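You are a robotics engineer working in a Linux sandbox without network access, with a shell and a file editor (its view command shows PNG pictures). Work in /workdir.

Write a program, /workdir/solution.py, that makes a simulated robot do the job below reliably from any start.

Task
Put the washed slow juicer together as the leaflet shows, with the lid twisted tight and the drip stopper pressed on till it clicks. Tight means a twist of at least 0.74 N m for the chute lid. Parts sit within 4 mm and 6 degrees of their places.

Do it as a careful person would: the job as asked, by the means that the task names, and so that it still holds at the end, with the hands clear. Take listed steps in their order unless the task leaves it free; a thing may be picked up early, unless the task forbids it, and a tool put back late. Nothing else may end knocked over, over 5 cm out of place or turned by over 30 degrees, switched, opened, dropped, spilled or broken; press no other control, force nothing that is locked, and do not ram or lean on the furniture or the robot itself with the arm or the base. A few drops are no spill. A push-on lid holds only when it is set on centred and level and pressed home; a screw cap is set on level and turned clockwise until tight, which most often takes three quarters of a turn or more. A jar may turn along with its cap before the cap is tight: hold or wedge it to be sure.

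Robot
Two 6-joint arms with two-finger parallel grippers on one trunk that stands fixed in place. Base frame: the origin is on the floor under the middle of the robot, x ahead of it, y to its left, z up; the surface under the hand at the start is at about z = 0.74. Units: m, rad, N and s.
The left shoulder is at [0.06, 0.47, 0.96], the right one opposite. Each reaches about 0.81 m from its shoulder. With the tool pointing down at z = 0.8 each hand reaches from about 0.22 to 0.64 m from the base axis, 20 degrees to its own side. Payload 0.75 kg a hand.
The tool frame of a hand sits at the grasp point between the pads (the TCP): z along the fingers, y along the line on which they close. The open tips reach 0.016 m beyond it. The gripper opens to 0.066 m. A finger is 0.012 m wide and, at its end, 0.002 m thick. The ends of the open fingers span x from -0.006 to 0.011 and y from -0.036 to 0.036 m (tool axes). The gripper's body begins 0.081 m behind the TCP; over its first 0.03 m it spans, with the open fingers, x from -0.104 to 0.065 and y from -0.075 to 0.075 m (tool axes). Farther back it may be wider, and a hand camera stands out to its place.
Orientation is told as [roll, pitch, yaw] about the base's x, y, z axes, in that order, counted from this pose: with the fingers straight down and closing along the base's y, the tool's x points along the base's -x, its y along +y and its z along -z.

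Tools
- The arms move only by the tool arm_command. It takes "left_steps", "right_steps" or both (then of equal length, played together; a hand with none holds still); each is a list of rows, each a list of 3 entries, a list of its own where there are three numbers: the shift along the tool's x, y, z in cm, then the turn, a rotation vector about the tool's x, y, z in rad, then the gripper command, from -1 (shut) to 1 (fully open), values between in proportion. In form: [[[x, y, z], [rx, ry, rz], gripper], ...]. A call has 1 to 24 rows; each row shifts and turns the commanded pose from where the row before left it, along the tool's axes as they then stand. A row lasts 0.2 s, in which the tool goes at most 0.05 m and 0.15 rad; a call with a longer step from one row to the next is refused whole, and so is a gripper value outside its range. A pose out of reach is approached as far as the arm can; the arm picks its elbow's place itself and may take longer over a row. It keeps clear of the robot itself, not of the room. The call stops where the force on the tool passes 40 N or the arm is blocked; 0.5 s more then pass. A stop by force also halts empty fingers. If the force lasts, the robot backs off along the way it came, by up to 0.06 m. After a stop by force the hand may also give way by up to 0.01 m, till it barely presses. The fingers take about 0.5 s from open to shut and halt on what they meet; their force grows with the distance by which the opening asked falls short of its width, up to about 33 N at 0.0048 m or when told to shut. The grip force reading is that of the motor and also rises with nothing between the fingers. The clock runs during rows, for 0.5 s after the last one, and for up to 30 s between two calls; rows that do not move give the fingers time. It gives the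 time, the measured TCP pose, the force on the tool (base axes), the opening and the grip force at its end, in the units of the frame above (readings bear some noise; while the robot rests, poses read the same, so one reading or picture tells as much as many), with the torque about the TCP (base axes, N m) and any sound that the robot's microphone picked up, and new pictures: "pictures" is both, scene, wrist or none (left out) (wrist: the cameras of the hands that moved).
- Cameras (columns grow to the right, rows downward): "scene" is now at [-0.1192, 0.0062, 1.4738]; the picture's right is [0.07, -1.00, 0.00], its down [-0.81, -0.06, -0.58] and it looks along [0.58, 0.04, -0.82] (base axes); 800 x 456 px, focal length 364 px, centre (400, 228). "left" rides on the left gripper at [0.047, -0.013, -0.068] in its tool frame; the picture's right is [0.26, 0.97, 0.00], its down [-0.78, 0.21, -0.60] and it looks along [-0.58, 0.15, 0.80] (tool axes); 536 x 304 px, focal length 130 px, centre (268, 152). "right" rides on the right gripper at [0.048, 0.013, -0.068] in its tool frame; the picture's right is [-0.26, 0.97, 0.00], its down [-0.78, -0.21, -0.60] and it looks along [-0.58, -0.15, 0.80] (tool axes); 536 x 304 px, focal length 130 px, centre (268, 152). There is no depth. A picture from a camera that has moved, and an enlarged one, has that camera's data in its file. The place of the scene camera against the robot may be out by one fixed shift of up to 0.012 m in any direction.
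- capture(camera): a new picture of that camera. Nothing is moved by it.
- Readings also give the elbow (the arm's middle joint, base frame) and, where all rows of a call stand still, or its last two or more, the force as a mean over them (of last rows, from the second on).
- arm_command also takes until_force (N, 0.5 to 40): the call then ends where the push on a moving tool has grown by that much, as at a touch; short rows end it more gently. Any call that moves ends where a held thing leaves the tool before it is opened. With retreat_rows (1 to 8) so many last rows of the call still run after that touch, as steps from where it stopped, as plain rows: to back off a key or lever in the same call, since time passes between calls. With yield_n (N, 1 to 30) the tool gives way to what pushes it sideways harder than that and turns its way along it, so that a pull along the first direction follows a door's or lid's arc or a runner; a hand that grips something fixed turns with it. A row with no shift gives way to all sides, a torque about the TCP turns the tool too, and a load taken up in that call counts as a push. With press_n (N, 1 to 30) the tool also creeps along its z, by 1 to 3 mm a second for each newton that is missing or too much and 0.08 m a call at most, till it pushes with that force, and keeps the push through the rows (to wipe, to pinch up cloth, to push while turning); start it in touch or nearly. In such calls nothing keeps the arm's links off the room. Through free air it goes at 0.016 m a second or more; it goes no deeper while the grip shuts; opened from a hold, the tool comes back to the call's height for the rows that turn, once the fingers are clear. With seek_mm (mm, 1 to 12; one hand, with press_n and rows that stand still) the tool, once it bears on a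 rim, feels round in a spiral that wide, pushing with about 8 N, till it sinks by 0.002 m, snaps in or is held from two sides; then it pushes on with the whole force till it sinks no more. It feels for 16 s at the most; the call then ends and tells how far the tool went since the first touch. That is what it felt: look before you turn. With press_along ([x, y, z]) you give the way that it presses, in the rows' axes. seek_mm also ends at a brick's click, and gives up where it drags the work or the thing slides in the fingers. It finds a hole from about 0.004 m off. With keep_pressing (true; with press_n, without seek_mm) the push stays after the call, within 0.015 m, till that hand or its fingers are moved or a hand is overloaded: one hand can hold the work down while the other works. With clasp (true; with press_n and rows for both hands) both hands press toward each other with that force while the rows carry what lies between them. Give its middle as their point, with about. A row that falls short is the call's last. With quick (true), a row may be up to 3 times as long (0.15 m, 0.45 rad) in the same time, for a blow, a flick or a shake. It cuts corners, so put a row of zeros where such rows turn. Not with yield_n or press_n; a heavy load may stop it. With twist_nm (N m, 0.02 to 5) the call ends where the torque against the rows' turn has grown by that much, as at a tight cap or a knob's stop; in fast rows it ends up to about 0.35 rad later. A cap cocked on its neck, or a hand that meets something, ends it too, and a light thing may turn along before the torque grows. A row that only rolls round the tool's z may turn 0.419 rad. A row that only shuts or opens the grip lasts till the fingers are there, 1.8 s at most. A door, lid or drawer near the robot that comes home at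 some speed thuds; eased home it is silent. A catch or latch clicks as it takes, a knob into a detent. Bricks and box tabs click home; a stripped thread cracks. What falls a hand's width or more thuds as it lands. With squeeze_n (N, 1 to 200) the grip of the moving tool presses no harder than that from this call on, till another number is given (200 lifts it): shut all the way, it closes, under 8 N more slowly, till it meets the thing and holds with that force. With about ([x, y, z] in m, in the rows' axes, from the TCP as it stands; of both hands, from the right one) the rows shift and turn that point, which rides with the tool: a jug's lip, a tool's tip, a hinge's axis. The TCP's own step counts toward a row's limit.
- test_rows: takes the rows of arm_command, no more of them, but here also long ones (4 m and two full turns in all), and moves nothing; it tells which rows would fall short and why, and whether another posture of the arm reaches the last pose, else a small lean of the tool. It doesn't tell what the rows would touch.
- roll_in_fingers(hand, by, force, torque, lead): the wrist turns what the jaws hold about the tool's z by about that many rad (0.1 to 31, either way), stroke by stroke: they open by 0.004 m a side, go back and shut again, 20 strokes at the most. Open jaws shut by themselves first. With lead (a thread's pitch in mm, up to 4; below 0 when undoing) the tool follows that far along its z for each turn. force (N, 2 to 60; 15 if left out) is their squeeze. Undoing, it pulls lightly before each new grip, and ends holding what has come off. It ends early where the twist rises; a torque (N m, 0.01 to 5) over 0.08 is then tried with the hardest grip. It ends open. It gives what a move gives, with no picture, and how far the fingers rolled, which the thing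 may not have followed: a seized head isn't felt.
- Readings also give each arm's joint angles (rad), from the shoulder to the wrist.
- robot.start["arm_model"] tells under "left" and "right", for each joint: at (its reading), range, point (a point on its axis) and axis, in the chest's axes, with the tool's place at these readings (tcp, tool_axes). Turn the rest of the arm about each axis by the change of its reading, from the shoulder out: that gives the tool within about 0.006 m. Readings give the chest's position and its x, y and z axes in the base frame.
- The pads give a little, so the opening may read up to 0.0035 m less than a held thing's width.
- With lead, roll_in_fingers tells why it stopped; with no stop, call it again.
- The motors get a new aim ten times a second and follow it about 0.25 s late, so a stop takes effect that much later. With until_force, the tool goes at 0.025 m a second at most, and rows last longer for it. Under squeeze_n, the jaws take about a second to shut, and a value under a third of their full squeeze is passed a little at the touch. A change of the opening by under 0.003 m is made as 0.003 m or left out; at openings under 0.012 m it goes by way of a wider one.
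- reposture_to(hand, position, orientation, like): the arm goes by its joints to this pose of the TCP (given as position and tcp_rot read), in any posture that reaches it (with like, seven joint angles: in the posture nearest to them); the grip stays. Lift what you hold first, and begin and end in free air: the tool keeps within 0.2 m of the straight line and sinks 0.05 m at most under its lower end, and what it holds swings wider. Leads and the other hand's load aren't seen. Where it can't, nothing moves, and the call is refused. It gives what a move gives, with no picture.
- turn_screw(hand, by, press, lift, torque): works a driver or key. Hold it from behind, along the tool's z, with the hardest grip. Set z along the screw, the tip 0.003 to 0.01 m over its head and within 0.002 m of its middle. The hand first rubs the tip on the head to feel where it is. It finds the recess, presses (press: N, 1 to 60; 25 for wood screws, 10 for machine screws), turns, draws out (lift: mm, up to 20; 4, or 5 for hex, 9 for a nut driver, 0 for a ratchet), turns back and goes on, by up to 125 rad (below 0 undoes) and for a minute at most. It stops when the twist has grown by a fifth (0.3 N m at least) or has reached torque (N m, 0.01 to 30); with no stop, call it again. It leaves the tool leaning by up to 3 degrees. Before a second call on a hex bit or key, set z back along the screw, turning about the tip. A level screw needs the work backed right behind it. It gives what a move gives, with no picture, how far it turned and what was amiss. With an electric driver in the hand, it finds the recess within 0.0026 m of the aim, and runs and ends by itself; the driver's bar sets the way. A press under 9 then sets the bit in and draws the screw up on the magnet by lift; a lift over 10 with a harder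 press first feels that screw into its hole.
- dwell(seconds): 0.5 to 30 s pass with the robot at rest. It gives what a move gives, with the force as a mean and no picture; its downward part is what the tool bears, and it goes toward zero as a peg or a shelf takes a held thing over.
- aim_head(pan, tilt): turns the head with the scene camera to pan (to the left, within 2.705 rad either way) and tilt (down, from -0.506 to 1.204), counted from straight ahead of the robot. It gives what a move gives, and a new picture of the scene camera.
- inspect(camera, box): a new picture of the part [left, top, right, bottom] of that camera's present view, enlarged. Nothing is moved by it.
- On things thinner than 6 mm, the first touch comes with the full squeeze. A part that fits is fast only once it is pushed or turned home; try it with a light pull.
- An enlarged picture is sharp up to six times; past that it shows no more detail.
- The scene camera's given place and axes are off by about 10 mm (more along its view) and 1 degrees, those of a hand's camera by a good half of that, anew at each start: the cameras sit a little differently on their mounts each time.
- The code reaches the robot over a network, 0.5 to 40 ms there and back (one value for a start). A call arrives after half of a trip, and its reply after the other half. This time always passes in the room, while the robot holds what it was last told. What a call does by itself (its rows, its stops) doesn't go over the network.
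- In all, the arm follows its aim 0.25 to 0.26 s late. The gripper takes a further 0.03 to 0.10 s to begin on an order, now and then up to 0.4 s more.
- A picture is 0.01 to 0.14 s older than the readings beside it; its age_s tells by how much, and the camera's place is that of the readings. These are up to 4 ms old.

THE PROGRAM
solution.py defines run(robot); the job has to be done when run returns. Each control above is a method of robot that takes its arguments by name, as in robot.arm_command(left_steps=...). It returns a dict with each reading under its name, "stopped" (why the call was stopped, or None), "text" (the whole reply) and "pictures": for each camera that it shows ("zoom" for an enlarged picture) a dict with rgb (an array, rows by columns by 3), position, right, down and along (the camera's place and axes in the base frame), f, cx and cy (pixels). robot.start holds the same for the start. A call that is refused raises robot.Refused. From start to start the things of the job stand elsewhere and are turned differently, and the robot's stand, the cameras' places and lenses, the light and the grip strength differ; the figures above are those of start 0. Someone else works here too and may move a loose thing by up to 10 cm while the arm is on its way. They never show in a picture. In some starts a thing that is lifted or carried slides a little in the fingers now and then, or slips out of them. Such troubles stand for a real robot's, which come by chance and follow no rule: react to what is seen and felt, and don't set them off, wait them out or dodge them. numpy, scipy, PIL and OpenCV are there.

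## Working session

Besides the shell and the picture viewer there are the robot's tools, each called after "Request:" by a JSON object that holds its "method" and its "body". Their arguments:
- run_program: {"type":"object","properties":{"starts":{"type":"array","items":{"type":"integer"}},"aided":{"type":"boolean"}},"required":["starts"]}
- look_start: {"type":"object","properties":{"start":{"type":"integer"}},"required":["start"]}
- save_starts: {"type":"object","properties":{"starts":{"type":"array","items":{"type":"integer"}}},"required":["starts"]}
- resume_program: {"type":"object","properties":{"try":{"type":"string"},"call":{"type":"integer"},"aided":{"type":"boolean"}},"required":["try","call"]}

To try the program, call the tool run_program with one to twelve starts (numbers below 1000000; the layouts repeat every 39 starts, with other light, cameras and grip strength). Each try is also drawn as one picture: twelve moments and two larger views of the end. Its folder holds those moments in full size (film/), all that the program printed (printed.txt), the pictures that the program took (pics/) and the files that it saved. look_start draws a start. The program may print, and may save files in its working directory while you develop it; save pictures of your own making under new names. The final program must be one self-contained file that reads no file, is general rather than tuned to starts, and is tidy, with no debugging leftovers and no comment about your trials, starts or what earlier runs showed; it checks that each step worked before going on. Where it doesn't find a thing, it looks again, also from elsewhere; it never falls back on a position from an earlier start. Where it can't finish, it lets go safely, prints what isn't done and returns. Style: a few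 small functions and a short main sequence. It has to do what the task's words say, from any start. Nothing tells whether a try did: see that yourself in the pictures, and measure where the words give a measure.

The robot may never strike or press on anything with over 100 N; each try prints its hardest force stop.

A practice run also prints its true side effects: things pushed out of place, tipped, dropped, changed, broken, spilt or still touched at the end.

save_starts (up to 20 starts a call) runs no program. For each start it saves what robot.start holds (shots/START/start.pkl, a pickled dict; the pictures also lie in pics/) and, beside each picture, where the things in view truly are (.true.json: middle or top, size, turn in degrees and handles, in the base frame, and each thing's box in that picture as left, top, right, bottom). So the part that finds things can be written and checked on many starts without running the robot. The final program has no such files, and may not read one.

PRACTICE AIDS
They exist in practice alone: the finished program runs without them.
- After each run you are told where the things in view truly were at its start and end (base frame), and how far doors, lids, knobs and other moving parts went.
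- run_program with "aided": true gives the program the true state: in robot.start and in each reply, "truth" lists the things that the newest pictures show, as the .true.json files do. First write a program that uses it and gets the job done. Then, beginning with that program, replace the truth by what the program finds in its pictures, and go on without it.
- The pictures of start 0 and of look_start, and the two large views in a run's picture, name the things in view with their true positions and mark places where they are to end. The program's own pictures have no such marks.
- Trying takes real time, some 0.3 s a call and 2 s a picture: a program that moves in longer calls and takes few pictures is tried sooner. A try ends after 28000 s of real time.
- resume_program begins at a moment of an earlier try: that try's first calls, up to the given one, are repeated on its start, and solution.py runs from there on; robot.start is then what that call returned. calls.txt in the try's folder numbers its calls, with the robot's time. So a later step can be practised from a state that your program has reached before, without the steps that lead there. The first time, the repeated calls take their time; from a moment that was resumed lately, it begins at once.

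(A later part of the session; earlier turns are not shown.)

```bash
cd /workdir; ls; wc -l src/*.py dev/*.py; cat src/e_arm.py
```

```text
dev
pics
runs
shots
solution.py
src
start0
view
    20 src/_head.py
    96 src/a_geom.py
   147 src/b_shape.py
   163 src/c_vision.py
    66 src/d_parts.py
   186 src/e_arm.py
   219 src/f_plan.py
   111 src/g_find.py
   157 src/h_eyes.py
   203 src/i_work.py
    93 src/j_force.py
   110 src/k_main.py
    19 dev/an1.py
    32 dev/an2.py
    30 dev/an3.py
    25 dev/an4.py
     7 dev/build.py
    71 dev/cal.py
    61 dev/cal2.py
    35 dev/cal3.py
    36 dev/cal4.py
    51 dev/cal5.py
    24 dev/calf.py
    16 dev/drumhead.py
    19 dev/drumhead2.py
    36 dev/exp1.py
    47 dev/exp2.py
    22 dev/exp3.py
    41 dev/fake.py
    10 dev/findtest.py
   106 dev/hooks.py
    19 dev/lib.py
    35 dev/main_aided.py
    18 dev/main_collect.py
    22 dev/main_fric.py
    22 dev/main_log.py
    25 dev/models0.py
    16 dev/mont.py
    15 dev/mounttest.py
    13 dev/mounttest2.py
    26 dev/picsof.py
    12 dev/planseal.py
    22 dev/plantest.py
     7 dev/rect.py
    15 dev/sealcol.py
    22 dev/sealgeo.py
    11 dev/sealrel.py
    11 dev/show.py
    30 dev/squash.py
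    20 dev/squash2.py
    26 dev/squash3.py
    19 dev/stiff.py
     8 dev/stiff2.py
    14 dev/surv.py
    72 dev/util.py
  2759 total
# ---------------------------------------------------------------- the arms

ELBOW, FOREARM, HAND = np.array([0.05955, 0, 0.3]), 0.3, 0.1998
REACH = 0.597  # of the wrist from the shoulder
LOWEST = np.array([-2.9, -1.7, 0.1, -2.95, 0.25, -2.95])  # joint angles that plans keep within
HIGHEST = np.array([2.9, 1.17, 2.75, 2.95, 2.1, 2.95])
SLACK = np.array([5.2, 11, 7.5, 1.5, 1.5, 3.5]) * 1e-3  # how far friction holds each joint behind its aim
MISREAD = np.r_[np.array([1, 0.8, 1.2, 1.6, 2.2, 2.2]) * DEG, 0.01, 0.01, 0.004]  # joints, then the shoulder's place
WANDER = np.array([0.15, 0.25, 0.3, 0.5, 0.5, 0.5]) * DEG  # the share of it that changes with the posture
STIFFNESS = np.array([170, 210, 205, 30, 82, 18])  # of the joints, in N m a radian
DOWN = np.diag([-1.0, 1, -1, 1])
OPEN = 66 * MM


class Trouble(Exception):
    """A step did not go as planned."""


class Stopped(Trouble):
    """The robot ended a move early."""


class Arm:
    """One arm. Its joints read a little wrong; by how much is learnt from what the cameras see."""

    def __init__(self, robot, name, side):
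        self.robot, self.name, self.side = robot, name, side
        self.shoulder = np.array([0.06, 0.47 * side, 0.96])
        self.error = np.zeros(15)
        self.doubt = np.diag(np.r_[WANDER, MISREAD] ** 2)
        self.upper, self.fore = (Frame(shape=shape) for shape in LINK_SHAPES)
        self.hand = Frame(shape=hand_shape(side))
        self.fingers = [Frame(parent=self.hand, shape=finger_shape(s)) for s in (1, -1)]
        self.bodies = [self.upper, self.fore, self.hand, *self.fingers]
        self.lead, self.opening, self.q, self.held, self.hold = np.zeros(6), OPEN, None, None, None
        self.heard = ""
        self.read(robot.start)
        self.camera = Frame(inv(self.reading) @ camera_pose(robot.start["pictures"][name]), self.hand)

    def links(self, q, error=None):
        """Poses of upper arm, forearm and tool at these joint readings."""
        error = self.error if error is None else error
        q = np.moveaxis(q + error[:6] + error[6:12], -1, 0)
        upper = pose(self.shoulder + error[12:]) @ spin(Z, q[0]) @ spin(Y, q[1])
        fore = upper @ pose(ELBOW) @ spin(Y, q[2])
        return upper, fore, fore @ pose(FOREARM * UP) @ spin(Z, q[3]) @ spin(Y, q[4]) @ spin(Z, q[5]) @ pose(HAND * UP)

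    def wrist(self, T):
        return T[..., :3, 3] - HAND * T[..., :3, 2] - self.shoulder - self.error[12:]

    def joints(self, T, error=None):
        """Joint readings that put the tool at these poses, or as near as it gets."""
        error = self.error if error is None else error
        x, y, z = np.moveaxis(self.wrist(T) + self.error[12:] - error[12:], -1, 0)
        upper, crook = np.linalg.norm(ELBOW), math.atan2(ELBOW[0], ELBOW[2])
        bend = np.arccos(np.clip((x * x + y * y + z * z - upper ** 2 - FOREARM ** 2) / (2 * upper * FOREARM), -1, 1))
        pitch = np.arctan2(np.hypot(x, y), z) - np.arctan2(FOREARM * np.sin(bend), upper + FOREARM * np.cos(bend))
        M = spin(Y, -pitch - bend) @ spin(Z, -np.arctan2(y, x)) @ T
        q = [np.arctan2(y, x), pitch - crook, bend + crook, np.arctan2(M[..., 1, 2], M[..., 0, 2]),
             np.arccos(np.clip(M[..., 2, 2], -1, 1)), np.arctan2(M[..., 2, 1], -M[..., 2, 0])]
        return np.stack(q, -1) - error[:6] - error[6:12]

    def strain(self, T):
        """How awkward these tool poses are; infinite where the arm cannot take them."""
        q, spare = self.joints(T), REACH - np.linalg.norm(self.wrist(T), axis=-1)
        margin = np.minimum(q - LOWEST, HIGHEST - q).min(-1)
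        cost = 3 * np.maximum(1 - spare / 0.02, 0) ** 2 + 3 * np.maximum(1 - margin / 0.25, 0) ** 2
        return np.where((spare > 0) & (margin > 0), cost + 0.15 * (q[..., [3, 5]] ** 2).sum(-1), np.inf)

    def read(self, reply):
        rotation = Rotation.from_euler("xyz", reply[self.name + "_tcp_rot"]).as_matrix()
        self.reading = pose(reply[self.name + "_position"], rotation) @ DOWN
        self.width, self.reply = reply[self.name + "_grip_width"], reply
        self.heard += reply["text"].partition("heard:")[2]
        q = self.joints(self.reading, np.zeros(15))
        keep = 1 if self.q is None else math.exp(-np.linalg.norm(q - self.q) / 1.5)
        fade = np.r_[np.full(6, keep), np.ones(9)]
        self.q, self.error = q, self.error * fade
        self.doubt = self.doubt * np.outer(fade, fade) + np.diag(np.r_[(1 - keep ** 2) * WANDER ** 2, np.zeros(9)])
        self.pose_bodies()

    def pose_bodies(self):
        self.upper.local, self.fore.local, self.hand.local = self.links(self.q)
        for finger, side in zip(self.fingers, (1, -1)):
            finger.local = pose((0, side * self.width / 2, 0))

    def sensitivity(self):
        """How the tool's pose, in its own axes, depends on each of the errors."""
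        back = inv(self.links(self.q)[2])
        return np.array([untwist(back @ self.links(self.q, self.error + d)[2]) for d in np.eye(15) * 1e-4]).T * 1e4

    def hand_doubt(self):
        H = self.sensitivity()
        return H @ self.doubt @ H.T + spread(0.4, 0.15)

    def learn(self, doubt_left):
        """The hand's frame has been fitted to pictures: take that into the errors."""
        H, before = self.sensitivity(), self.hand_doubt()
        seen = self.hand.local
        gain = self.doubt @ H.T @ np.linalg.inv(before)
        self.error = self.error + gain @ untwist(inv(self.links(self.q)[2]) @ seen)
        self.doubt = self.doubt - gain @ (before - doubt_left) @ gain.T
        self.error[:6] += wrap(self.joints(seen) - self.q)
        self.pose_bodies()

    def command(self, aims, **options):
        """Send the rows that lead from each aim (joint readings) to the next."""
        grip = float(np.clip(2 * self.opening / OPEN - 1, -1, 1))
        poses, rows = self.links(np.array(aims), np.zeros(15))[2], []
        for A, B in zip(poses, poses[1:]):
            count = 1 + int((np.linalg.norm(untwist(inv(A) @ B).reshape(2, 3), axis=1) / [0.049, 0.148]).max())
            for k in range(count):
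                step = untwist(inv(between(A, B, k / count)) @ between(A, B, (k + 1) / count)).round(7)
                rows.append([(100 * step[:3]).tolist(), step[3:].tolist(), grip])
        for first in range(0, len(rows), 24):
            self.read(self.robot.arm_command(**{self.name + "_steps": rows[first:first + 24]}, **options))
            if self.reply["stopped"]:
                self.lead = np.zeros(6)
                raise Stopped(f"the {self.name} arm was stopped: {self.reply['stopped']}")
        self.lead = aims[-1] - self.q

    def relax(self):
        self.command([self.q + self.lead, self.q])

    def set_opening(self, opening, **options):
        self.opening = opening
        self.command([self.q + self.lead] * 3, **options)

    def give(self, q):
        """How far beyond these readings the joints are aimed for each newton that the fingertips push down."""
        tips = (self.links(q[..., None, :] + 1e-4 * np.eye(7, 6))[2] @ [0.004, 0, 0.016, 1])[..., 2]
        return (tips[..., 6:] - tips[..., :6]) * 1e4 / STIFFNESS

    def bear_down(self, q, newtons):
        aim = q + newtons * self.give(q)
        self.command([*np.linspace(self.q + self.lead, aim, 6), aim])

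    def follow(self, way, pace=1.0, touching=False, push=0, **options):
        """Move through joint readings, each aim leading its joint by what friction holds it back."""
        way = np.concatenate([[self.q], *(np.linspace(a, b, 2 + int(np.abs(b - a).max() / 0.03))[1:]
                                          for a, b in zip([self.q, *way], way))])
        poses = self.links(way)[2]
        moves = np.array([untwist(inv(A) @ B) for A, B in zip(poses, poses[1:])]).reshape(-1, 2, 3)
        effort = np.c_[np.linalg.norm(moves, axis=2) / [0.042, 0.13], np.abs(np.diff(way, axis=0)) / 0.2].max(1)
        effort = np.r_[0, np.cumsum(effort / pace + 1e-9)]
        calls = math.ceil(effort[-1] / 21)
        count = math.ceil(effort[-1] / calls + min(effort[-1], 2))
        speed = np.minimum(3, np.minimum(np.arange(count, 0, -1), np.arange(count) + 1))
        for call in range(calls):
            marks = (call + np.r_[0, np.cumsum(speed)] / speed.sum()) * effort[-1] / calls
            stops = np.array([np.interp(marks, effort, joint) for joint in way.T]).T
            leads = SLACK * np.clip(np.diff(stops, axis=0) / 2e-4, -1, 1)
            self.command([self.q + self.lead, *(stops[1:] + leads + push * self.give(stops[1:]))], **options)
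            if not touching:
                expected = np.where(np.abs(leads[-1]) == SLACK, leads[-1], self.lead.clip(-SLACK, SLACK))
                self.lead += (expected - self.lead) * min(0.3 + 0.05 * effort[-1] * pace, 0.8)

    def weights(self):
        """What counts in a miss of the tool: the foot of a held part, and sideways more than up or down."""
        foot = self.held.local[:3, 3] if self.held else np.zeros(3)
        shift = np.diag([1, 1, 0.6]) @ self.hand.T[:3, :3] @ np.c_[np.eye(3), np.cross(np.eye(3), foot).T]
        return np.r_[shift, 0.04 * np.eye(6)[3:]]

    def miss(self, target):
        return np.linalg.norm(self.weights() @ untwist(inv(self.hand.T) @ target))

    def trim(self, target, within, tries=4, **options):
        """Correct a small miss. The big joints move in jerks, so they are used only where it pays."""
        for _ in range(tries):
            if self.miss(target) < within:
                break
            J, d = self.weights() @ self.sensitivity()[:, :6], self.weights() @ untwist(inv(self.hand.T) @ target)
            choices = []
            for big in itertools.product((0, 1), repeat=3):
                step = np.linalg.lstsq(J * [*big, 1, 1, 1], d, rcond=None)[0]
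                choices.append((np.sum((J @ step - d) ** 2) + sum(big) * 0.8 * MM ** 2, step))
            self.follow([self.q + min(choices, key=lambda choice: choice[0])[1]], 0.5, **options)
        return self.miss(target) < within

    def glide(self, *targets, pace=0.5, **options):
        """Move the tool in straight lines through poses."""
        way = self.joints(np.array([between(A, B, share) for A, B in zip((self.hand.T, *targets), targets)
                                    for share in np.linspace(0, 1, 5)[1:]]))
        if np.abs(np.diff([self.q, *way], axis=0)).max() > 0.6:
            raise Trouble(f"the {self.name} arm has no straight way there")
        self.follow(way, pace, **options)
```

```bash
cd /workdir; cat src/j_force.py src/k_main.py
```

```text
# ---------------------------------------------------------------- pressing and twisting

TIGHT = 0.82  # N m; the call that turns the lid runs on a little beyond it
STROKE = np.arange(24, -25, -6) * DEG


def point_at(scene, part, start, end):
    """Bring the shut fingertips to a point over a part, from where they can go on to a second point.
    Returns the arm, and the tool's poses at the two."""
    plan = plan_touch(scene.rooms(part), FINGERTIPS, end)
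    plan.arm.opening = 0
    over = reach_for(scene, plan, part, shifted(plan.take[0], start - end))
    return plan.arm, over, shifted(over, end - start)


def draw_back(arm, over):
    arm.glide(over, backed_off(over, arm.hold, 0.045), pace=0.3)
    arm.hold = None


def press_stopper(scene):
    """Push straight down on the stopper, harder and harder, until it clicks. The drum gives a little under it."""
    stopper = scene.parts["stopper"]
    arm, over, touch = point_at(scene, stopper, *apply(stopper.T, np.outer([22, 16], UP) * MM))
    arm.glide(touch, pace=0.2, touching=True)
    arm.heard = ""
    for newtons in (12, 17, 22, 28, 34):
        arm.bear_down(arm.joints(halted(touch, -4)), newtons)
        if "snap" in arm.heard or "click" in arm.heard:
            break
    arm.bear_down(arm.joints(touch), 0)
    draw_back(arm, over)
    if not scene.look(arm, stopper, [SEATED]):
        scene.lose(stopper)
    if "snap" not in arm.heard and "click" not in arm.heard:
        raise Trouble("the stopper has not clicked")


def hangs(scene, part):
    """Whether a part is the seal, caught on the tip of the shaft."""
    aside, height, _ = misfit(part, scene.seat(part.name))
    return part.name == "seal" and aside < 12 and 4 < height < 45


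def tap_seal(scene):
    """A seal that hangs aslant on the shaft slides down when its high side is nudged level."""
    seal, seat = scene.parts["seal"], scene.seat("seal")
    outward = -unit(seal.T[:3, 2] * [1, 1, 0])
    middle = apply(seal.T, 5 * MM * UP)
    high = middle + 9 * MM * seal.T[:3, 2] + 11.5 * MM * unit(outward - (outward @ seal.T[:3, 2]) * seal.T[:3, 2])
    arm, over, level = point_at(scene, seal, high, np.r_[seat[:2, 3], middle[2] + 2 * MM] + 12 * MM * outward)
    arm.glide(level, pace=0.15, touching=True)
    arm.trim(level, MM, 2, touching=True)
    draw_back(arm, over)
    if not find_on_seat(scene, seal, seat, arm):
        scene.lose(seal)


def turn_lid(arm, lid, stroke):
    """One clockwise stroke. The fingertips bear on the lid, as the pads alone would slip. Says whether it is tight."""
    q = arm.joints(stroke[0])
    arm.opening = 56 * MM
    arm.bear_down(q, 7)
    grasp(arm, lid)
    arm.bear_down(q, 22)
    try:
        arm.glide(*stroke[1:], pace=0.45, touching=True, push=22, twist_nm=TIGHT)
    except Stopped:
        if "twist" not in arm.reply["stopped"] and "torque" not in arm.reply["stopped"]:
            raise
    tight = bool(arm.reply["stopped"])
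    arm.relax()
    arm.set_opening(OPEN)
    return tight


def twist_lid(scene):
    """Turn the lid, stroke by stroke, until two strokes in a row meet its full resistance."""
    lid = scene.parts["lid"]
    plan = plan_touch(scene.rooms(lid), CHUTE_FOOT, lid.p, STROKE)
    arm, stroke, tight = plan.arm, shifted(plan.take, -lid.p), 0
    arm.opening = OPEN
    reach_for(scene, plan, lid, halted(plan.take[0], 4))
    for _ in range(14):
        tight = tight + 1 if turn_lid(arm, lid, shifted(stroke, lid.p)) else 0
        if tight == 2:
            return let_go(arm)
        over = halted(shifted(stroke, lid.p), 4)
        arm.glide(*over[np.abs(arm.joints(over) - arm.q).sum(1).argmin()::-1], pace=0.8)
        if not scene.look(arm, lid, [SEATED]) or not is_seated(scene, lid):
            raise Trouble("the lid does not sit level")
        arm.trim(halted(shifted(stroke[0], lid.p), 4), 1.2 * MM)
    raise Trouble("the lid does not get tight")
# ---------------------------------------------------------------- the job

LOOKOUTS = [(0.27, 0.3), (0.27, 0.08), (0.5, 0.2), (0.27, 0.5)]  # from where a hand sees what the head does not
FASTEN = {"stopper": press_stopper, "lid": twist_lid}


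def survey(scene):
    """Find the parts, and learn how the cameras and the arms truly sit."""
    for arm in scene.arms:
        arm.follow([arm.joints(scene.parking(arm))])
    scene.lenses["scene"] = scene.robot.aim_head(pan=0, tilt=0.9)["pictures"]["scene"]
    scene.head.local = camera_pose(scene.lenses["scene"])
    scene.find_all()
    scene.calibrate_head()
    for arm in scene.arms:
        parked = scene.view_fingers(arm)
        scene.travel(arm, pose((0.36, 0.3 * arm.side, 0.96)) @ spin(Z, -0.5 * arm.side) @ spin(Y, -0.35) @ DOWN)
        scene.calibrate_mount(arm, [parked, scene.view_fingers(arm)])
        scene.look(arm)
        scene.park(arm)


def recover(scene, view, name):
    """Find a part that is missing: first round where it was last seen, then all over the table."""
    if part := scene.lost.get(name):
        if name in PLACES and PLACES[name].on in scene.parts and misfit(part, scene.seat(name))[0] < 60:
            if find_on_seat(scene, part, scene.seat(name)):
                scene.parts[name] = scene.lost.pop(name)
                return
        around = (part.p[:2] + [[-0.25], [0.25]]).clip(*WORKTOP)
        if scene.find(view, name, around) or scene.find(view, name, around, down=True):
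            return
    scene.find(view, name)


def take_stock(scene, name):
    """Look the table over, find what has moved or fallen, and make sure of this part and of the base."""
    view = scene.overview()
    for part in [part for part in scene.parts.values() if not part.parent and part.p[2] < TABLE + 0.01]:
        if has_gone(view, part):
            scene.lose(part)
    for missing in [other for other in SHAPES if other not in scene.parts]:
        recover(scene, view, missing)
    for wanted in ("base", name):
        if wanted not in scene.parts:
            look_around(scene, wanted)
    scene.see(scene.parts["base"], STANDING)


def look_around(scene, name):
    """Search for a part with the hand cameras."""
    for (x, y), arm in itertools.product(LOOKOUTS, scene.arms):
        scene.travel(arm, pose((x, y * arm.side, 0.98)) @ spin(Y, -1.8 * (x - 0.27)) @ DOWN)
        scene.look(arm)
        area = (np.array([x + 0.03, y * arm.side]) + [[-0.15], [0.15]]).clip(*WORKTOP)
        view = scene.view(arm, np.array(box(*area.T, [TABLE])), 2)
        found = scene.find(view, name, area) or scene.find(view, name, area, down=True)
        scene.park(arm)
        if found:
            return
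    if not scene.find(scene.overview(), name, down=True):
        raise Trouble(f"the {name} is not to be found")


def clear_hands(scene):
    """Put down what is held, let go, and take both arms out of the way."""
    for arm in scene.arms:
        if arm.held:
            arm.set_opening(0)
            put_aside(scene, arm) if arm.width > 0.8 * MM else scene.lose(arm.held)
        if arm.hold:
            let_go(arm)
        scene.park(arm)


def fit_part(scene, name):
    """Do one step of the leaflet. Each round begins with a look, so the last one checks the result."""
    troubles, fastened = collections.Counter(), name not in FASTEN
    for _ in range(9):
        try:
            clear_hands(scene)
            take_stock(scene, name)
            part = scene.parts[name]
            if not is_seated(scene, part):
                tap_seal(scene) if hangs(scene, part) else move(scene, part)
            elif not fastened:
                FASTEN[name](scene)
                fastened = True
            else:
                return part.attach(scene.parts[PLACES[name].on])
        except (Trouble, scene.robot.Refused) as trouble:
            troubles[str(trouble)] += 1
            if troubles[str(trouble)] == 3:
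                break
    if name not in scene.parts or not hangs(scene, scene.parts[name]):  # the auger can still push the seal home
        raise Trouble("; ".join(troubles) or f"the {name} does not stay in its place")


def run(robot):
    scene, steps = Scene(robot), list(PLACES)
    try:
        survey(scene)
        while steps:
            fit_part(scene, steps[0])
            steps.pop(0)
        print("The juicer is put together.")
    except (Trouble, robot.Refused) as trouble:
        print(f"Stopped: {trouble}. Not done: {', '.join(steps)}.")
        with contextlib.suppress(Trouble, robot.Refused):
            clear_hands(scene)
```

```bash
cd /workdir; cat src/i_work.py src/d_parts.py
```

```text
# ---------------------------------------------------------------- moving one part

GENTLE = 6  # N, the squeeze for rubber


def misfit(part, seat):
    """How far a part is from a seat: sideways and upward in mm, and turned in degrees."""
    off = inv(seat) @ part.T
    turned = np.linalg.norm(untwist(off)[3:]) if part.name == "drum" else lean_of(off)
    return np.array([np.linalg.norm(off[:2, 3]) / MM, off[2, 3] / MM, turned / DEG])


def is_seated(scene, part):
    return (np.abs(misfit(part, scene.seat(part.name))) < [4.5, 4, 5]).all()


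def look_in_hand(scene, arm, doubt=HELD, seat=None):
    shares = scene.look(arm, arm.held, (doubt, SLID), seat)
    if not shares:
        raise Trouble(f"the {arm.held.name} is not seen in the fingers")
    return shares


def sight(scene, arm, part):
    """Look at a part that the hand is near. Returns how far the two were off from what was thought."""
    standing = abs(part.p[2] - TABLE) < MM and lean_of(part.T) < DEG
    before = inv(part.T) @ arm.hand.T
    if not scene.look(arm, part, [((5, 5, 0.3), (0, 0, 2))] if standing else [SEATED, CAUGHT]):
        scene.lose(part)
        raise Trouble(f"the {part.name} is not where it was")
    return arm.miss(part.T @ before)


def reach_for(scene, plan, part, goal):
    """Bring the fingers to a tool pose at a part, looking on the way. Returns that pose as it was last seen."""
    arm, arm.hold, goal = plan.arm, plan.hold, inv(part.T) @ goal
    scene.travel(arm, backed_off(part.T @ goal, plan.hold, STANDOFF if plan.put is not None else 0.04))
    surprise = sight(scene, arm, part)
    if sight(scene, arm, part) > 4 * MM:
        raise Trouble(f"the {part.name} does not keep still")
    for by in (0.03, 0.015):
        if surprise > 2.5 * MM:
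            arm.glide(backed_off(part.T @ goal, plan.hold, by))
            surprise = sight(scene, arm, part)
    goal = part.T @ goal
    arm.glide(backed_off(goal, plan.hold, 0.8 * arm.miss(goal)), goal)
    arm.trim(goal, (1 if plan.hold.grip.soft else 1.5) * MM, touching=True)
    return goal


def grasp(arm, part):
    grip = arm.hold.grip
    arm.set_opening(0, squeeze_n=GENTLE if grip.soft else 200)
    if not max(grip.width - 9, 0.8) * MM < arm.width < (grip.width + 6) * MM:
        raise Trouble(f"the fingers missed the {part.name}")


def pick_up(scene, part, plan):
    arm = plan.arm
    arm.opening = wide(plan.hold.grip)
    reach_for(scene, plan, part, plan.take)
    grasp(arm, part)
    part.attach(arm.hand)
    arm.held = part
    if part.name == "seal":
        part.shape = [Squashed(piece, part.local[Y, :3]) for piece in part.shape]
    arm.glide(halted(arm.hand.T, 40))
    look_in_hand(scene, arm, ((2,) * 3, (4,) * 3))


def aim(plan, seat, *halt):
    """The tool pose that holds the part, as it now sits in the fingers, at a halt over a seat."""
    part = plan.arm.held
    heading = 0 if part.name == "drum" else yaw_of(inv(seat) @ plan.put @ part.local)
    return halted(seat @ spin(Z, heading) @ inv(part.local), *halt)


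def line_up(scene, plan, seat, height, back, within):
    """Look and correct at a halt, until the held part is over its seat."""
    arm, base = plan.arm, scene.parts["base"]
    for _ in range(5):
        if look_in_hand(scene, arm, seat=seat).get(base, 1) < 0.3 and np.linalg.norm((seat[:3, 3] - base.p)[:2]) < 0.12:
            raise Trouble("the base is not where it was")
        target = aim(plan, seat, height, back)
        off = apply(target, arm.held.local[:3, 3]) - arm.held.p
        if np.linalg.norm(off * [1, 1, 0.3]) < within * MM:
            return
        if arm.miss(target) > 4 * MM:
            arm.glide(target)
        arm.trim(target, 0.7 * within * MM, touching=True)


def lower(scene, plan, seat, place):
    """Bring the held part down onto its seat, or as near as the fingers get. If it catches, start again."""
    arm = plan.arm
    halts = [(max(height, plan.drop), back, within) for height, back, within in place.halts]
    scene.travel(arm, aim(plan, seat, *halts[0]))
    line_up(scene, plan, seat, *halts[0])
    for halt in halts[1:]:
        arm.glide(aim(plan, seat, *halt), pace=0.3)
        line_up(scene, plan, seat, *halt)
    if halts[-1][0] == plan.drop:
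        return
    for _ in range(3):
        for height in np.linspace(halts[-1][0], plan.drop, 3)[1:]:
            arm.glide(aim(plan, seat, height), pace=0.2, touching=True)
            arm.trim(aim(plan, seat, height), 1.3 * MM, touching=True)
        look_in_hand(scene, arm, ((1,) * 3, (2,) * 3))
        if (misfit(arm.held, seat) < [4.5, plan.drop + 4, 7]).all():
            return
        arm.glide(aim(plan, seat, *halts[-1]), pace=0.3)
        line_up(scene, plan, seat, *halts[-1])
    raise Trouble(f"the {arm.held.name} does not go down onto its seat")


def let_go(arm):
    """Open the fingers and draw them back."""
    arm.relax()
    if arm.held:
        release(arm.held)
    arm.set_opening(min(OPEN, max(loose(arm.hold.grip), arm.width + 4 * MM)))
    hold, arm.held, arm.hold = arm.hold, None, None
    arm.glide(backed_off(arm.hand.T, hold, 0.055))


def find_on_seat(scene, part, seat, arm=None):
    """Look for a part on its seat or caught above it: with the head camera, and with an arm's if one is there."""
    def is_at(T, doubt):
        part.local = T
        return scene.look(arm, part, [doubt]) if arm else scene.see(part, doubt)

    last = part.local
    if is_at(seat, SEATED):
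        return True
    view = scene.view(arm, np.r_[bounds(part), bounds(part) + 0.05 * UP], 3 if arm else 6)
    if any(is_at(T, CAUGHT) for T in perches(view, part, seat)):
        return True
    part.local = last
    return False


def set_down(scene, plan, seat, place):
    """Put the held part on a seat, and see where it has come to rest."""
    part = plan.arm.held
    lower(scene, plan, seat, place)
    let_go(plan.arm)
    if not find_on_seat(scene, part, seat, plan.arm):
        scene.lose(part)


def free_spots(scene, part):
    """A few places on the table, handy for both arms, with room for a part."""
    taken = cKDTree(np.concatenate([apply(other.T, hull_of(other.name).surface(0.01))[:, :2]
                                    for other in scene.parts.values() if other is not part]))
    spots = grid((0.26, -0.5), (0.56, 0.5), 0.03)
    spare = taken.query(spots[:, :2])[0] - hull_of(part.name).size
    costs = np.linalg.norm(np.abs(spots) - (0.36, 0.15, 0), axis=1) - 4 * np.minimum(spare, 0.05)
    costs[spare < 0.012] = np.inf
    for _ in range(5):
        if np.isfinite(costs.min()):
            spot = spots[costs.argmin()]
            costs[np.linalg.norm(spots - spot, axis=1) < 0.12] = np.inf
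            yield pose(spot + TABLE * UP) @ spin(Z, yaw_of(scene.parts["base"].T))


def plan_part(scene, part):
    """A move to the part's seat; failing that, to a spot from where it can be taken better."""
    rooms, seat, place = scene.rooms(part), scene.seat(part.name), PLACES[part.name]
    if plan := plan_move(rooms, part.name, part.T, seat, place):
        return plan, seat, place
    for spot in free_spots(scene, part):
        if (plan := plan_move(rooms, part.name, part.T, spot, ON_TABLE)) and plan_move(rooms, part.name, spot, seat, place):
            return plan, spot, ON_TABLE
    for spot in free_spots(scene, part) if lean_of(part.T) > 20 * DEG else ():
        lying = pose(spot[:3, 3]) @ spin(Y, -lean_of(part.T))
        lying[2, 3] += TABLE - apply(lying, hull_of(part.name).corners)[:, 2].min()
        if plan := plan_move(rooms, part.name, part.T, lying, ON_TABLE):
            return plan, lying, ON_TABLE
    raise Trouble(f"no grasp takes the {part.name} to its place")


def move(scene, part):
    plan, seat, place = plan_part(scene, part)
    pick_up(scene, part, plan)
    set_down(scene, plan, seat, place)


def put_aside(scene, arm):
    """Stand the held part on a free spot of the table."""
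    part = arm.held
    scene.look(arm, part, [HELD, SLID])
    hold, room = arm.hold._replace(pose=inv(part.local)), scene.rooms(part)[scene.arms.index(arm)]
    arm.glide(arm.links(raised(arm, arm.q, 0.06))[2])
    for spot in free_spots(scene, part):
        puts = spot @ ROUND[:1 if part.name == "drum" else None] @ hold.pose
        put = cheapest(puts, np.maximum(arm.strain(puts), arm.strain(backed_off(puts, hold))),
                       lambda T: putting(room, hold, T, ON_TABLE))[1]
        if put is not None:
            scene.travel(arm, halted(put, 30))
            scene.look(arm, part, [HELD, SLID])
            arm.glide(halted(put, -1), pace=0.2, touching=True)
            return let_go(arm)
    raise Trouble(f"there is no room to put the {part.name} down")
# ---------------------------------------------------------------- the juicer and the robot, in mm

JUICE, PULP = np.array([-70, -87.2]), np.array([70, -87.2])  # seats of the cups on the base
PEG = spoke(-129, (95, 0, 0))[:2]  # takes the stopper, on the drum's juice spout

SHAPES = {
    "base": [
        Lathe([(72, 12, 0), (72.2, 50, 0), (63.6, 121.5), (63.1, 127.3), (56.9, 127.3), (54.7, 120.3),
               (6.5, 120.3), (6.5, 155, 0), (4.1, 158), (0, 158)]),
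        Block(mirrored([(x, y, z) for z in (2.5, 9.7) for x, y in
                        ((93, -123), (104, -119), (107.3, -107), (107.3, -49.6), (70.5, 54.5), (40, 77))]), 2.5),
        Block(mirrored([(x, y, z) for y in (64.2, 77.3) for x, z in ((6.8, 30), (6.8, 172), (2.9, 182))])),
        *(Lathe([(34, 12.2), (34, 18.2), (31.4, 18.2), (32.5, 12.2)], at) for at in (JUICE, PULP))],
    "drum": [
        Lathe([(8.4, 0, 0), (54.1, 0), (60.1, 78.3), (56.7, 78.3), (50.6, 4.2), (8.4, 4.2)], clear=True),
        Block(spoke(-129, box((56, 109), (-8.7, 8.7), (10.2, 18.5))), 2.5),
        Block(spoke(-51, box((56, 109), (-12.3, 12.3), (10.2, 20))), 2.5),
        Lathe([(5.6, 21), (5.6, 31, 0), (4.7, 32.7), (0, 32.7)], PEG),
        Block(box((-12, 12), (58, 76), (12, 58)), shown=False, clear=True)],
    "pot": [Lathe([(0, 0), (29, 0), (29, 83.6), (26, 83.6), (26, 4, 0), (0, 4)])],
    "beaker": [Lathe([(0, 0), (29, 0), (29, 84.5), (26, 84.5), (26, 3.8), (0, 3.8)], clear=True)],
    "sieve": [Lathe([(0, 0), (21, 0), (23.4, 3, 0), (23.4, 14, 0), (28.9, 14), (28.9, 26), (25.9, 26), (25.9, 17),
                     (20.9, 17), (20.8, 3.7), (0, 3.7)])],
    "seal": [Lathe([(7.6, 0.2), (8.1, 0, 0), (15, 0), (15, 8.9, 0), (14, 10, 0), (7.6, 10), (7.6, 0.2, 0)])],
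    "stopper": [Lathe([(0, 0), (11, 0), (10.85, 16.1, 0), (9.8, 17.7, 0), (9, 18, 0), (0, 18)])],
    "cage": [Lathe([(50, 54), (54, 54), (54, 66), (50, 66), (50, 54, 0)]),
             Lathe([(45.3, 0), (49, 0), (49, 6), (45.3, 6), (45.3, 0, 0)]),
             Lathe([(47.2, 6, 0), (52, 54, 0)], clear=True, shown=False)],
    "basket": [Lathe([(19.8, 0), (43, 0), (44.2, 9.3), (47.9, 55.6), (48.8, 67.4), (45.4, 67.4), (44.6, 55.6),
                      (41, 9.3), (40.3, 3.5), (19.8, 3.5), (19.8, 0, 0)])],
    "auger": [Lathe([(0, 52), (29.7, 52), (8.9, 52), (8.9, 73.8), (6.9, 76), (0, 76)]),
              Lathe([(0, 0), (30, 0), (36, 10), (28, 49), (0, 49)], clear=True, shown=False)],
    "lid": [Lathe([(22.2, 12, 0), (61.5, 12, 0), (61.5, 0, 0), (64.8, 0), (64.8, 14.8), (25.4, 16), (25.5, 75),
                   (22.2, 75), (22.2, 12, 0)])],
    "hopper": [Lathe([(17.1, 0), (20, 0, 0), (21, 14, 0), (28, 14, 0), (52, 34), (52, 46), (48.8, 46), (48.8, 35.5),
                      (28, 16, 0), (17.1, 15), (17.1, 0, 0)])],
    "pusher": [Lathe([(0, 0), (14.8, 0), (14.8, 50, 0), (24, 50), (24, 54), (12.9, 54), (14.9, 87.8), (12, 92),
                      (0, 92)])],
}

COLOURS = {  # in the order of the search, large parts first
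    "base": (200, 180, 152), "lid": (55, 50, 47), "basket": (82, 70, 53), "hopper": (210, 192, 163),
    "drum": (100, 93, 87), "cage": (123, 108, 98), "pot": (56, 42, 33), "auger": (103, 73, 54), "pusher": (63, 57, 54),
    "sieve": (175, 110, 66), "beaker": (162, 138, 115), "seal": (190, 80, 58), "stopper": (98, 148, 82)}

FINGER_TIP = [(x, y, 16) for x in (-1, 8.9) for y in (0, 1.7)] + [(x, y, -30) for x in (-17.5, 18) for y in (4.5, 22)]
FINGER_ROOT = [(x, y, z) for x, z, ys in ((-17, -29, (5, 21)), (17.5, -29, (5, 21)), (32, -45, (7, 29)),
                                          (33, -56, (7, 32)), (27, -82, (7, 34)), (-27, -82, (7, 34)),
                                          (-28, -60, (7, 32))) for y in ys]


def finger_shape(side):
    return [Block(np.array(FINGER_TIP) * [1, side, 1]), Block(np.array(FINGER_ROOT) * [1, side, 1], shown=False)]


def hand_shape(side):
    """Rail, wrist and the housing on the back of the hand, then the small camera."""
    return [Block(box(*spans), shown=False) for spans in (
        ((-32, 32), (-75, 75), (-110, -81)), ((-27, 27), (-27, 27), (-220, -110)),
        ((-110, -27), (-23, 23), (-145, -95)), ((38, 65), (-27 * side, -2 * side), (-88, -64)))]


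LINK_SHAPES = ([Block(box((-35, 35), (-35, 35), (0, 10)) + box((-35, 100), (-45, 45), (260, 340)), shown=False)],
               [Block(box((-40, 40), (-40, 40), (-30, 320)), shown=False)])
TRUNK = [Block(box((-100, 170), (-600, 600), (740, 830)), shown=False),
         *(Lathe([(115, 830), (115, 860), (80, 870), (80, 1010), (0, 1010)], (60, y), shown=False) for y in (470, -470))]
```

```bash
cd /workdir; cat src/g_find.py src/h_eyes.py
```

```text
# ---------------------------------------------------------------- finding parts

WORKTOP = np.array([(0.18, -0.68), (0.79, 0.68)])
# How far a part may be from where it is thought to be: in mm along its axes, and in degrees about them.
STANDING, FALLEN = ((3, 3, 0), (0, 0, 3)), ((5, 5, 5), (9, 9, 0))
HELD, SLID = ((0.7,) * 3, (1.5,) * 3), ((5,) * 3, (10,) * 3)
SEATED, CAUGHT = ((2, 2, 3), (2, 2, 2)), ((2, 2, 3), (8, 8, 2))


def shows(shares, part):
    """Whether enough of a part's edges were found. Those of clear parts are faint."""
    return shares[part] > (0.42 if part.name in ("beaker", "drum") else 0.55)


def bounds(part):
    return apply(part.T, hull_of(part.name).corners)


def loosely(part, mm, degrees):
    """A covariance for a part's pose. Only the drum and the base have a heading that matters."""
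    heading = degrees[2] if part.name in ("drum", "base") else 0
    return spread(np.array(mm), np.array([*degrees[:2], heading]))


def grid(low, high, step):
    x, y = (np.linspace(a, b, 2 * math.ceil((b - a) / step) + 1)[1::2] for a, b in zip(low, high))
    return np.array(box(x, y, [0]))


def fallen(name):
    """The poses in which a part can lie on the table, other than upright."""
    profile = np.concatenate([piece.rz for piece in SHAPES[name] if isinstance(piece, Lathe) and not piece.at.any()])
    hull = ConvexHull(np.r_[profile, profile * [-1, 1]])
    for ends, (r, z, height) in zip(hull.points[hull.simplices], hull.equations):
        if r > -1e-6 and z > -0.99 and np.linalg.norm(ends[0] - ends[1]) > 0.3 * np.ptp(profile[:, 1]):
            rest = pose(-height * UP) @ spin(Y, math.acos(-z))
            yield from spin(Z, np.arange(0, 360, 15 if z < 0.99 else 360) * DEG) @ rest


def tints(view, name, points):
    """How the colours seen at these points differ from a part's own, as logarithms."""
    uv = view.project(points)
    u, v = uv[view.inside(uv)].astype(int).T
    return np.log((view.rgb[v, u] + 5.0) / np.add(COLOURS[name], 5))


def likeness(view, part, within):
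    """How well edges and colour bear out that a part is where it is thought to be: 0 to 1."""
    points, tangents = view.outline(part)
    if len(points) < 12:
        return 0
    found = np.sum(view.misses(view.project(points), view.normals(points, tangents))[1] < within)
    whole = len(view.outline(part, alone=True)[0])
    tint = np.median(tints(view, part.name, np.r_[points, apply(part.T, part.shape[0].surface(4 * MM))]), 0)
    return found / (0.6 * len(points) + 0.4 * whole) / (1 + (tint.std() / 0.17) ** 4 + (tint.mean() / 0.7) ** 4)


def has_gone(view, part):
    """Whether the view shows the place of a part, but not the part."""
    points, tangents = view.outline(part)
    return len(points) > 15 and np.mean(view.misses(view.project(points), view.normals(points, tangents))[1] < 2) < 0.45


def candidates(view, shape, poses, offsets):
    """Slide a shape from each pose by each offset. Returns the poses where most of its edges are met, best first."""
    found = []
    for T in poses:
        points, tangents = view.outline(Frame(T, shape=shape), step=9, alone=True)
        if len(points) > 8:
            every = 1 + len(points) // 90
            points, tangents = points[::every], tangents[::every]
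            misses = view.misses(view.project(points + offsets[:, None]), view.normals(points, tangents))
            score = agreement(*misses[1:], 4).mean(1)
            found.append((score.max(), shifted(T, offsets[score.argmax()])))
    return [T for _, T in sorted(found, key=lambda entry: -entry[0])]


def perches(view, part, seat):
    """The poses, level or aslant, in which a part best matches a view as caught above its seat."""
    middle, top = pose(hull_of(part.name).middle[2] * UP), PLACES[part.name].halts[-1][0]
    tilts = [twist(np.r_[0, 0, 0, axis]) for lean in (0.01, 0.25, 0.5, 0.75, 1) for axis in ring(lean, 0, 1)]
    poses = [shifted(seat @ middle @ tilt @ inv(middle), top / 2 * MM * UP) for tilt in tilts[11:]]
    offsets = np.array(box((-2, 0, 2), (-2, 0, 2), np.arange(-top / 2, top / 2, 1.5))) * MM
    skin = part.shape[0].surface(4 * MM)
    return [T for T in candidates(view, part.shape, poses, offsets)
            if np.sum(tints(view, part.name, apply(T, skin)).std(1) < 0.25) > 0.2 * len(skin)][:3]


def clashes(part, others):
    middle = apply(part.T, [hull_of(part.name).middle])
    return any(hull_of(other.name).distance(apply(inv(other.T), middle))[0] < 0 for other in others)


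def search(view, name, area, rests, others):
    """The part as it best matches a view in an area of the table, clear of the others; and how well."""
    distance = np.linalg.norm(view.camera.p - np.r_[area.mean(0), TABLE])
    tile, keyed, best = 0.13 * distance, name in ("base", "drum"), (0, None)
    poses = [shifted(rest, middle + TABLE * UP) for middle, rest in itertools.product(grid(*area, tile), rests)]
    offsets = grid([-tile / 2] * 2, [tile / 2] * 2, 4 * distance / view.f)
    for T in candidates(view, SHAPES[name][:1] if keyed else SHAPES[name], poses, offsets)[:12]:
        part = Frame(T, shape=SHAPES[name], name=name)
        if clashes(part, others):
            continue
        if keyed:
            turned = [Frame(P, shape=part.shape, name=name) for P in T @ spin(Z, np.arange(0, 360, 10) * DEG)]
            part = max(turned, key=lambda guess: likeness(view, guess, 5))
        fit([(view, [part])], {part: loosely(part, *(STANDING if lean_of(T) < DEG else FALLEN))}, search=False)
        best = max(best, (likeness(view, part, 2), part), key=lambda entry: entry[0])
        if best[0] > 0.88:
            break
    return best
# ---------------------------------------------------------------- the scene

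def release(part):
    part.attach(None)
    part.shape = SHAPES[part.name]


class Scene:
    """The robot, its cameras, and what is known about the parts."""

    def __init__(self, robot):
        self.robot = robot
        self.arms = [Arm(robot, "left", 1), Arm(robot, "right", -1)]
        self.trunk = Frame(shape=TRUNK)
        self.head = Frame()
        self.lenses = dict(robot.start["pictures"])
        self.parts = {}
        self.lost = {}  # parts that have gone from where they were last seen

    def bodies(self):
        return [self.trunk, *self.parts.values(), *(body for arm in self.arms for body in arm.bodies)]

    def rooms(self, part):
        """What is in each arm's way when it handles this part."""
        others = [self.trunk, *(other for other in self.parts.values() if other is not part)]
        return [Room(arm, others, max(part.p[0], self.parts["base"].p[0] + 0.03) + 0.11) for arm in self.arms]

    def seat(self, name):
        under = self.parts[PLACES[name].on].T
        return pose(apply(under, np.array(PLACES[name].seat) * MM)) @ spin(Z, yaw_of(under))

    def view(self, arm, points=None, most=6):
        """A picture of the head camera, or of an arm's, enlarged to take in these points."""
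        name, camera = (arm.name, arm.camera) if arm else ("scene", self.head)
        lens = self.lenses[name]
        size = np.array(lens["rgb"].shape[1::-1])
        low, high, columns = np.zeros(2), size, (0, None)
        if points is not None:
            x = apply(inv(camera.T), points)
            uv = (lens["f"] * x[:, :2] / np.maximum(x[:, 2:], 0.01) + size / 2).clip(0, size)
            half = size / 2 * np.clip((np.ptp(uv, axis=0) / size).max() * 1.1 + 0.04, 1 / most, 1)
            middle = ((uv.min(0) + uv.max(0)) / 2).clip(half, size - half)
            low, high = middle - half, middle + half
            if not arm:
                left, right = (np.sort(uv[:, 0])[[0, -1]] - low[0]) * size[0] / (2 * half[0])
                columns = max(int(left) - 90, 0), int(right) + 90
        reply = self.robot.inspect(camera=name, box=[*low.tolist(), *high.tolist()])
        blockers = [body for body in self.bodies() if not arm or body not in arm.bodies[:3]]
        return View(reply["pictures"]["zoom"], camera, blockers, columns)

    def overview(self):
        """The whole table, in two enlarged pictures of the head camera side by side."""
        height, width = self.lenses["scene"]["rgb"].shape[:2]
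        halves = [self.robot.inspect(camera="scene", box=[u, height / 4, u + width / 2, 3 * height / 4])["pictures"]["zoom"]
                  for u in (0, width / 2)]
        return View(dict(halves[0], rgb=np.hstack([half["rgb"] for half in halves])), self.head, self.bodies())

    def near(self, view, point, radius):
        return [part for part in self.parts.values()
                if np.linalg.norm((part.p - point)[:2]) < radius and view.inside(view.project(bounds(part))).any()]

    def look(self, arm, part=None, doubts=(), seat=None):
        """Fit the hand's pose, and a part's, to new pictures; the part is allowed each doubt in turn until it is seen.
        Returns the share of each body's edges that was found, or nothing."""
        points = [apply(arm.hand.T, np.array(box((0,), (-1, 1), (0, 1))) * [0, arm.width / 2, 0.016])]
        if part:
            points += [apply(T, hull_of(part.name).corners) for T in (part.T, seat) if T is not None]
        wrist, head = self.view(arm, np.concatenate(points) if part else None, 3), self.view(None, np.concatenate(points))
        sights = [(wrist, self.near(wrist, arm.hand.p, 0.2 if part else 0.45)),
                  (head, self.near(head, arm.hand.p, 0.15) * bool(part) + arm.fingers)]
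        for free in [{part: loosely(part, *doubt)} for doubt in doubts] or [{}]:
            before = {frame: frame.local for frame in free}
            shares, left = fit(sights, {arm.hand: arm.hand_doubt(), **free})
            if any(shows(shares, body) for body in ([part] if part else list(shares))):
                arm.learn(left[:6, :6])
                return shares
            for frame, local in before.items():
                frame.local = local
            arm.pose_bodies()
        return None

    def see(self, part, doubt):
        """Fit a part, with the drum if that sits on it, to a close picture of the head camera. Says whether it is seen."""
        free = {part: loosely(part, *doubt)}
        if (drum := self.parts.get("drum")) and drum.parent is part:
            free[drum] = loosely(drum, (0.7, 0.7, 0.4), (0.7, 0.7, 2))
        before = {frame: frame.local for frame in free}
        view = self.view(None, np.concatenate([bounds(body) for body in free]))
        seen = shows(fit([(view, list(free))], free)[0], part)
        for frame in () if seen else free:
            frame.local = before[frame]
        return seen

    def lose(self, part):
        release(part)
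        self.lost[part.name] = self.parts.pop(part.name)

    def find(self, view, name, area=WORKTOP, down=False):
        """Search a view for a part that stands on the table, or has fallen down there."""
        others = [part for part in self.parts.values() if not part.parent]
        view.blockers = [body for body in view.blockers if body.name not in SHAPES] + others
        score, found = search(view, name, area, list(fallen(name)) if down else [np.eye(4)], others)
        if score < (0.55 if down else 0.45):
            return False
        part = self.lost.get(name, found)
        last, part.local = part.local, found.local
        if view.camera is self.head and not self.see(part, FALLEN if down else STANDING):
            part.local = last
            return False
        self.parts[name] = part
        self.lost.pop(name, None)
        return True

    def find_all(self):
        """The first search. The surest finds are taken first, so that no part is mistaken for another."""
        view = self.overview()
        guesses = {name: search(view, name, WORKTOP, [np.eye(4)], []) for name in SHAPES}
        for name, (score, part) in sorted(guesses.items(), key=lambda guess: -guess[1][0]):
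            if score < 0.7 or clashes(part, self.parts.values()):
                score, part = search(view, name, WORKTOP, [np.eye(4)], self.parts.values())
            if score > 0.45:
                self.parts[name] = part
                view.blockers.append(part)

    def calibrate_head(self):
        """The parts stand upright on the table: that tells how the head camera truly sits."""
        views = {part: self.view(None, bounds(part)) for part in self.parts.values()}
        for part, view in views.items():
            fit([(view, [part])], {part: loosely(part, (3, 3, 0), (0, 0, 3))})
        free = {part: loosely(part, (40, 40, 0), (0, 0, 3)) for part in views}
        for _ in range(3):
            shares = fit([(view, [part]) for part, view in views.items()], {self.head: spread(8, 1), **free}, search=False)[0]
        self.parts = {name: part for name, part in self.parts.items() if shows(shares, part)}

    def view_fingers(self, arm):
        return self.view(arm, apply(arm.hand.T, box((0, 0.009), (-OPEN / 2, OPEN / 2), (0.016,))), 2)

    def calibrate_mount(self, arm, views):
        """The fingers tell how the camera truly sits on the hand."""
        given, fits = arm.camera.local, []
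        for along in np.arange(-32, 33, 8) * MM:
            arm.camera.local = given @ pose(along * UP)
            shares = fit([(view, arm.fingers) for view in views], {arm.camera: spread(6, 0.5)})[0]
            fits.append((sum(shares.values()) - 5 * abs(along), arm.camera.local))
        arm.camera.local = max(fits, key=lambda entry: entry[0])[1]

    def travel(self, arm, target):
        others = [body for body in self.bodies() if body not in (*arm.bodies, arm.held)]
        room = Room(arm, others, max(0.56, target[0, 3], arm.hand.p[0], (arm.held or arm.hand).p[0]) + 0.12)
        arm.follow(plan_way(room, arm.joints(target)))

    def parking(self, arm):
        return pose((0.27, 0.56 * arm.side, 1.1)) @ spin(Z, 0.4 * arm.side) @ DOWN

    def park(self, arm):
        if arm.miss(self.parking(arm)) > 0.05:
            self.travel(arm, self.parking(arm))
```

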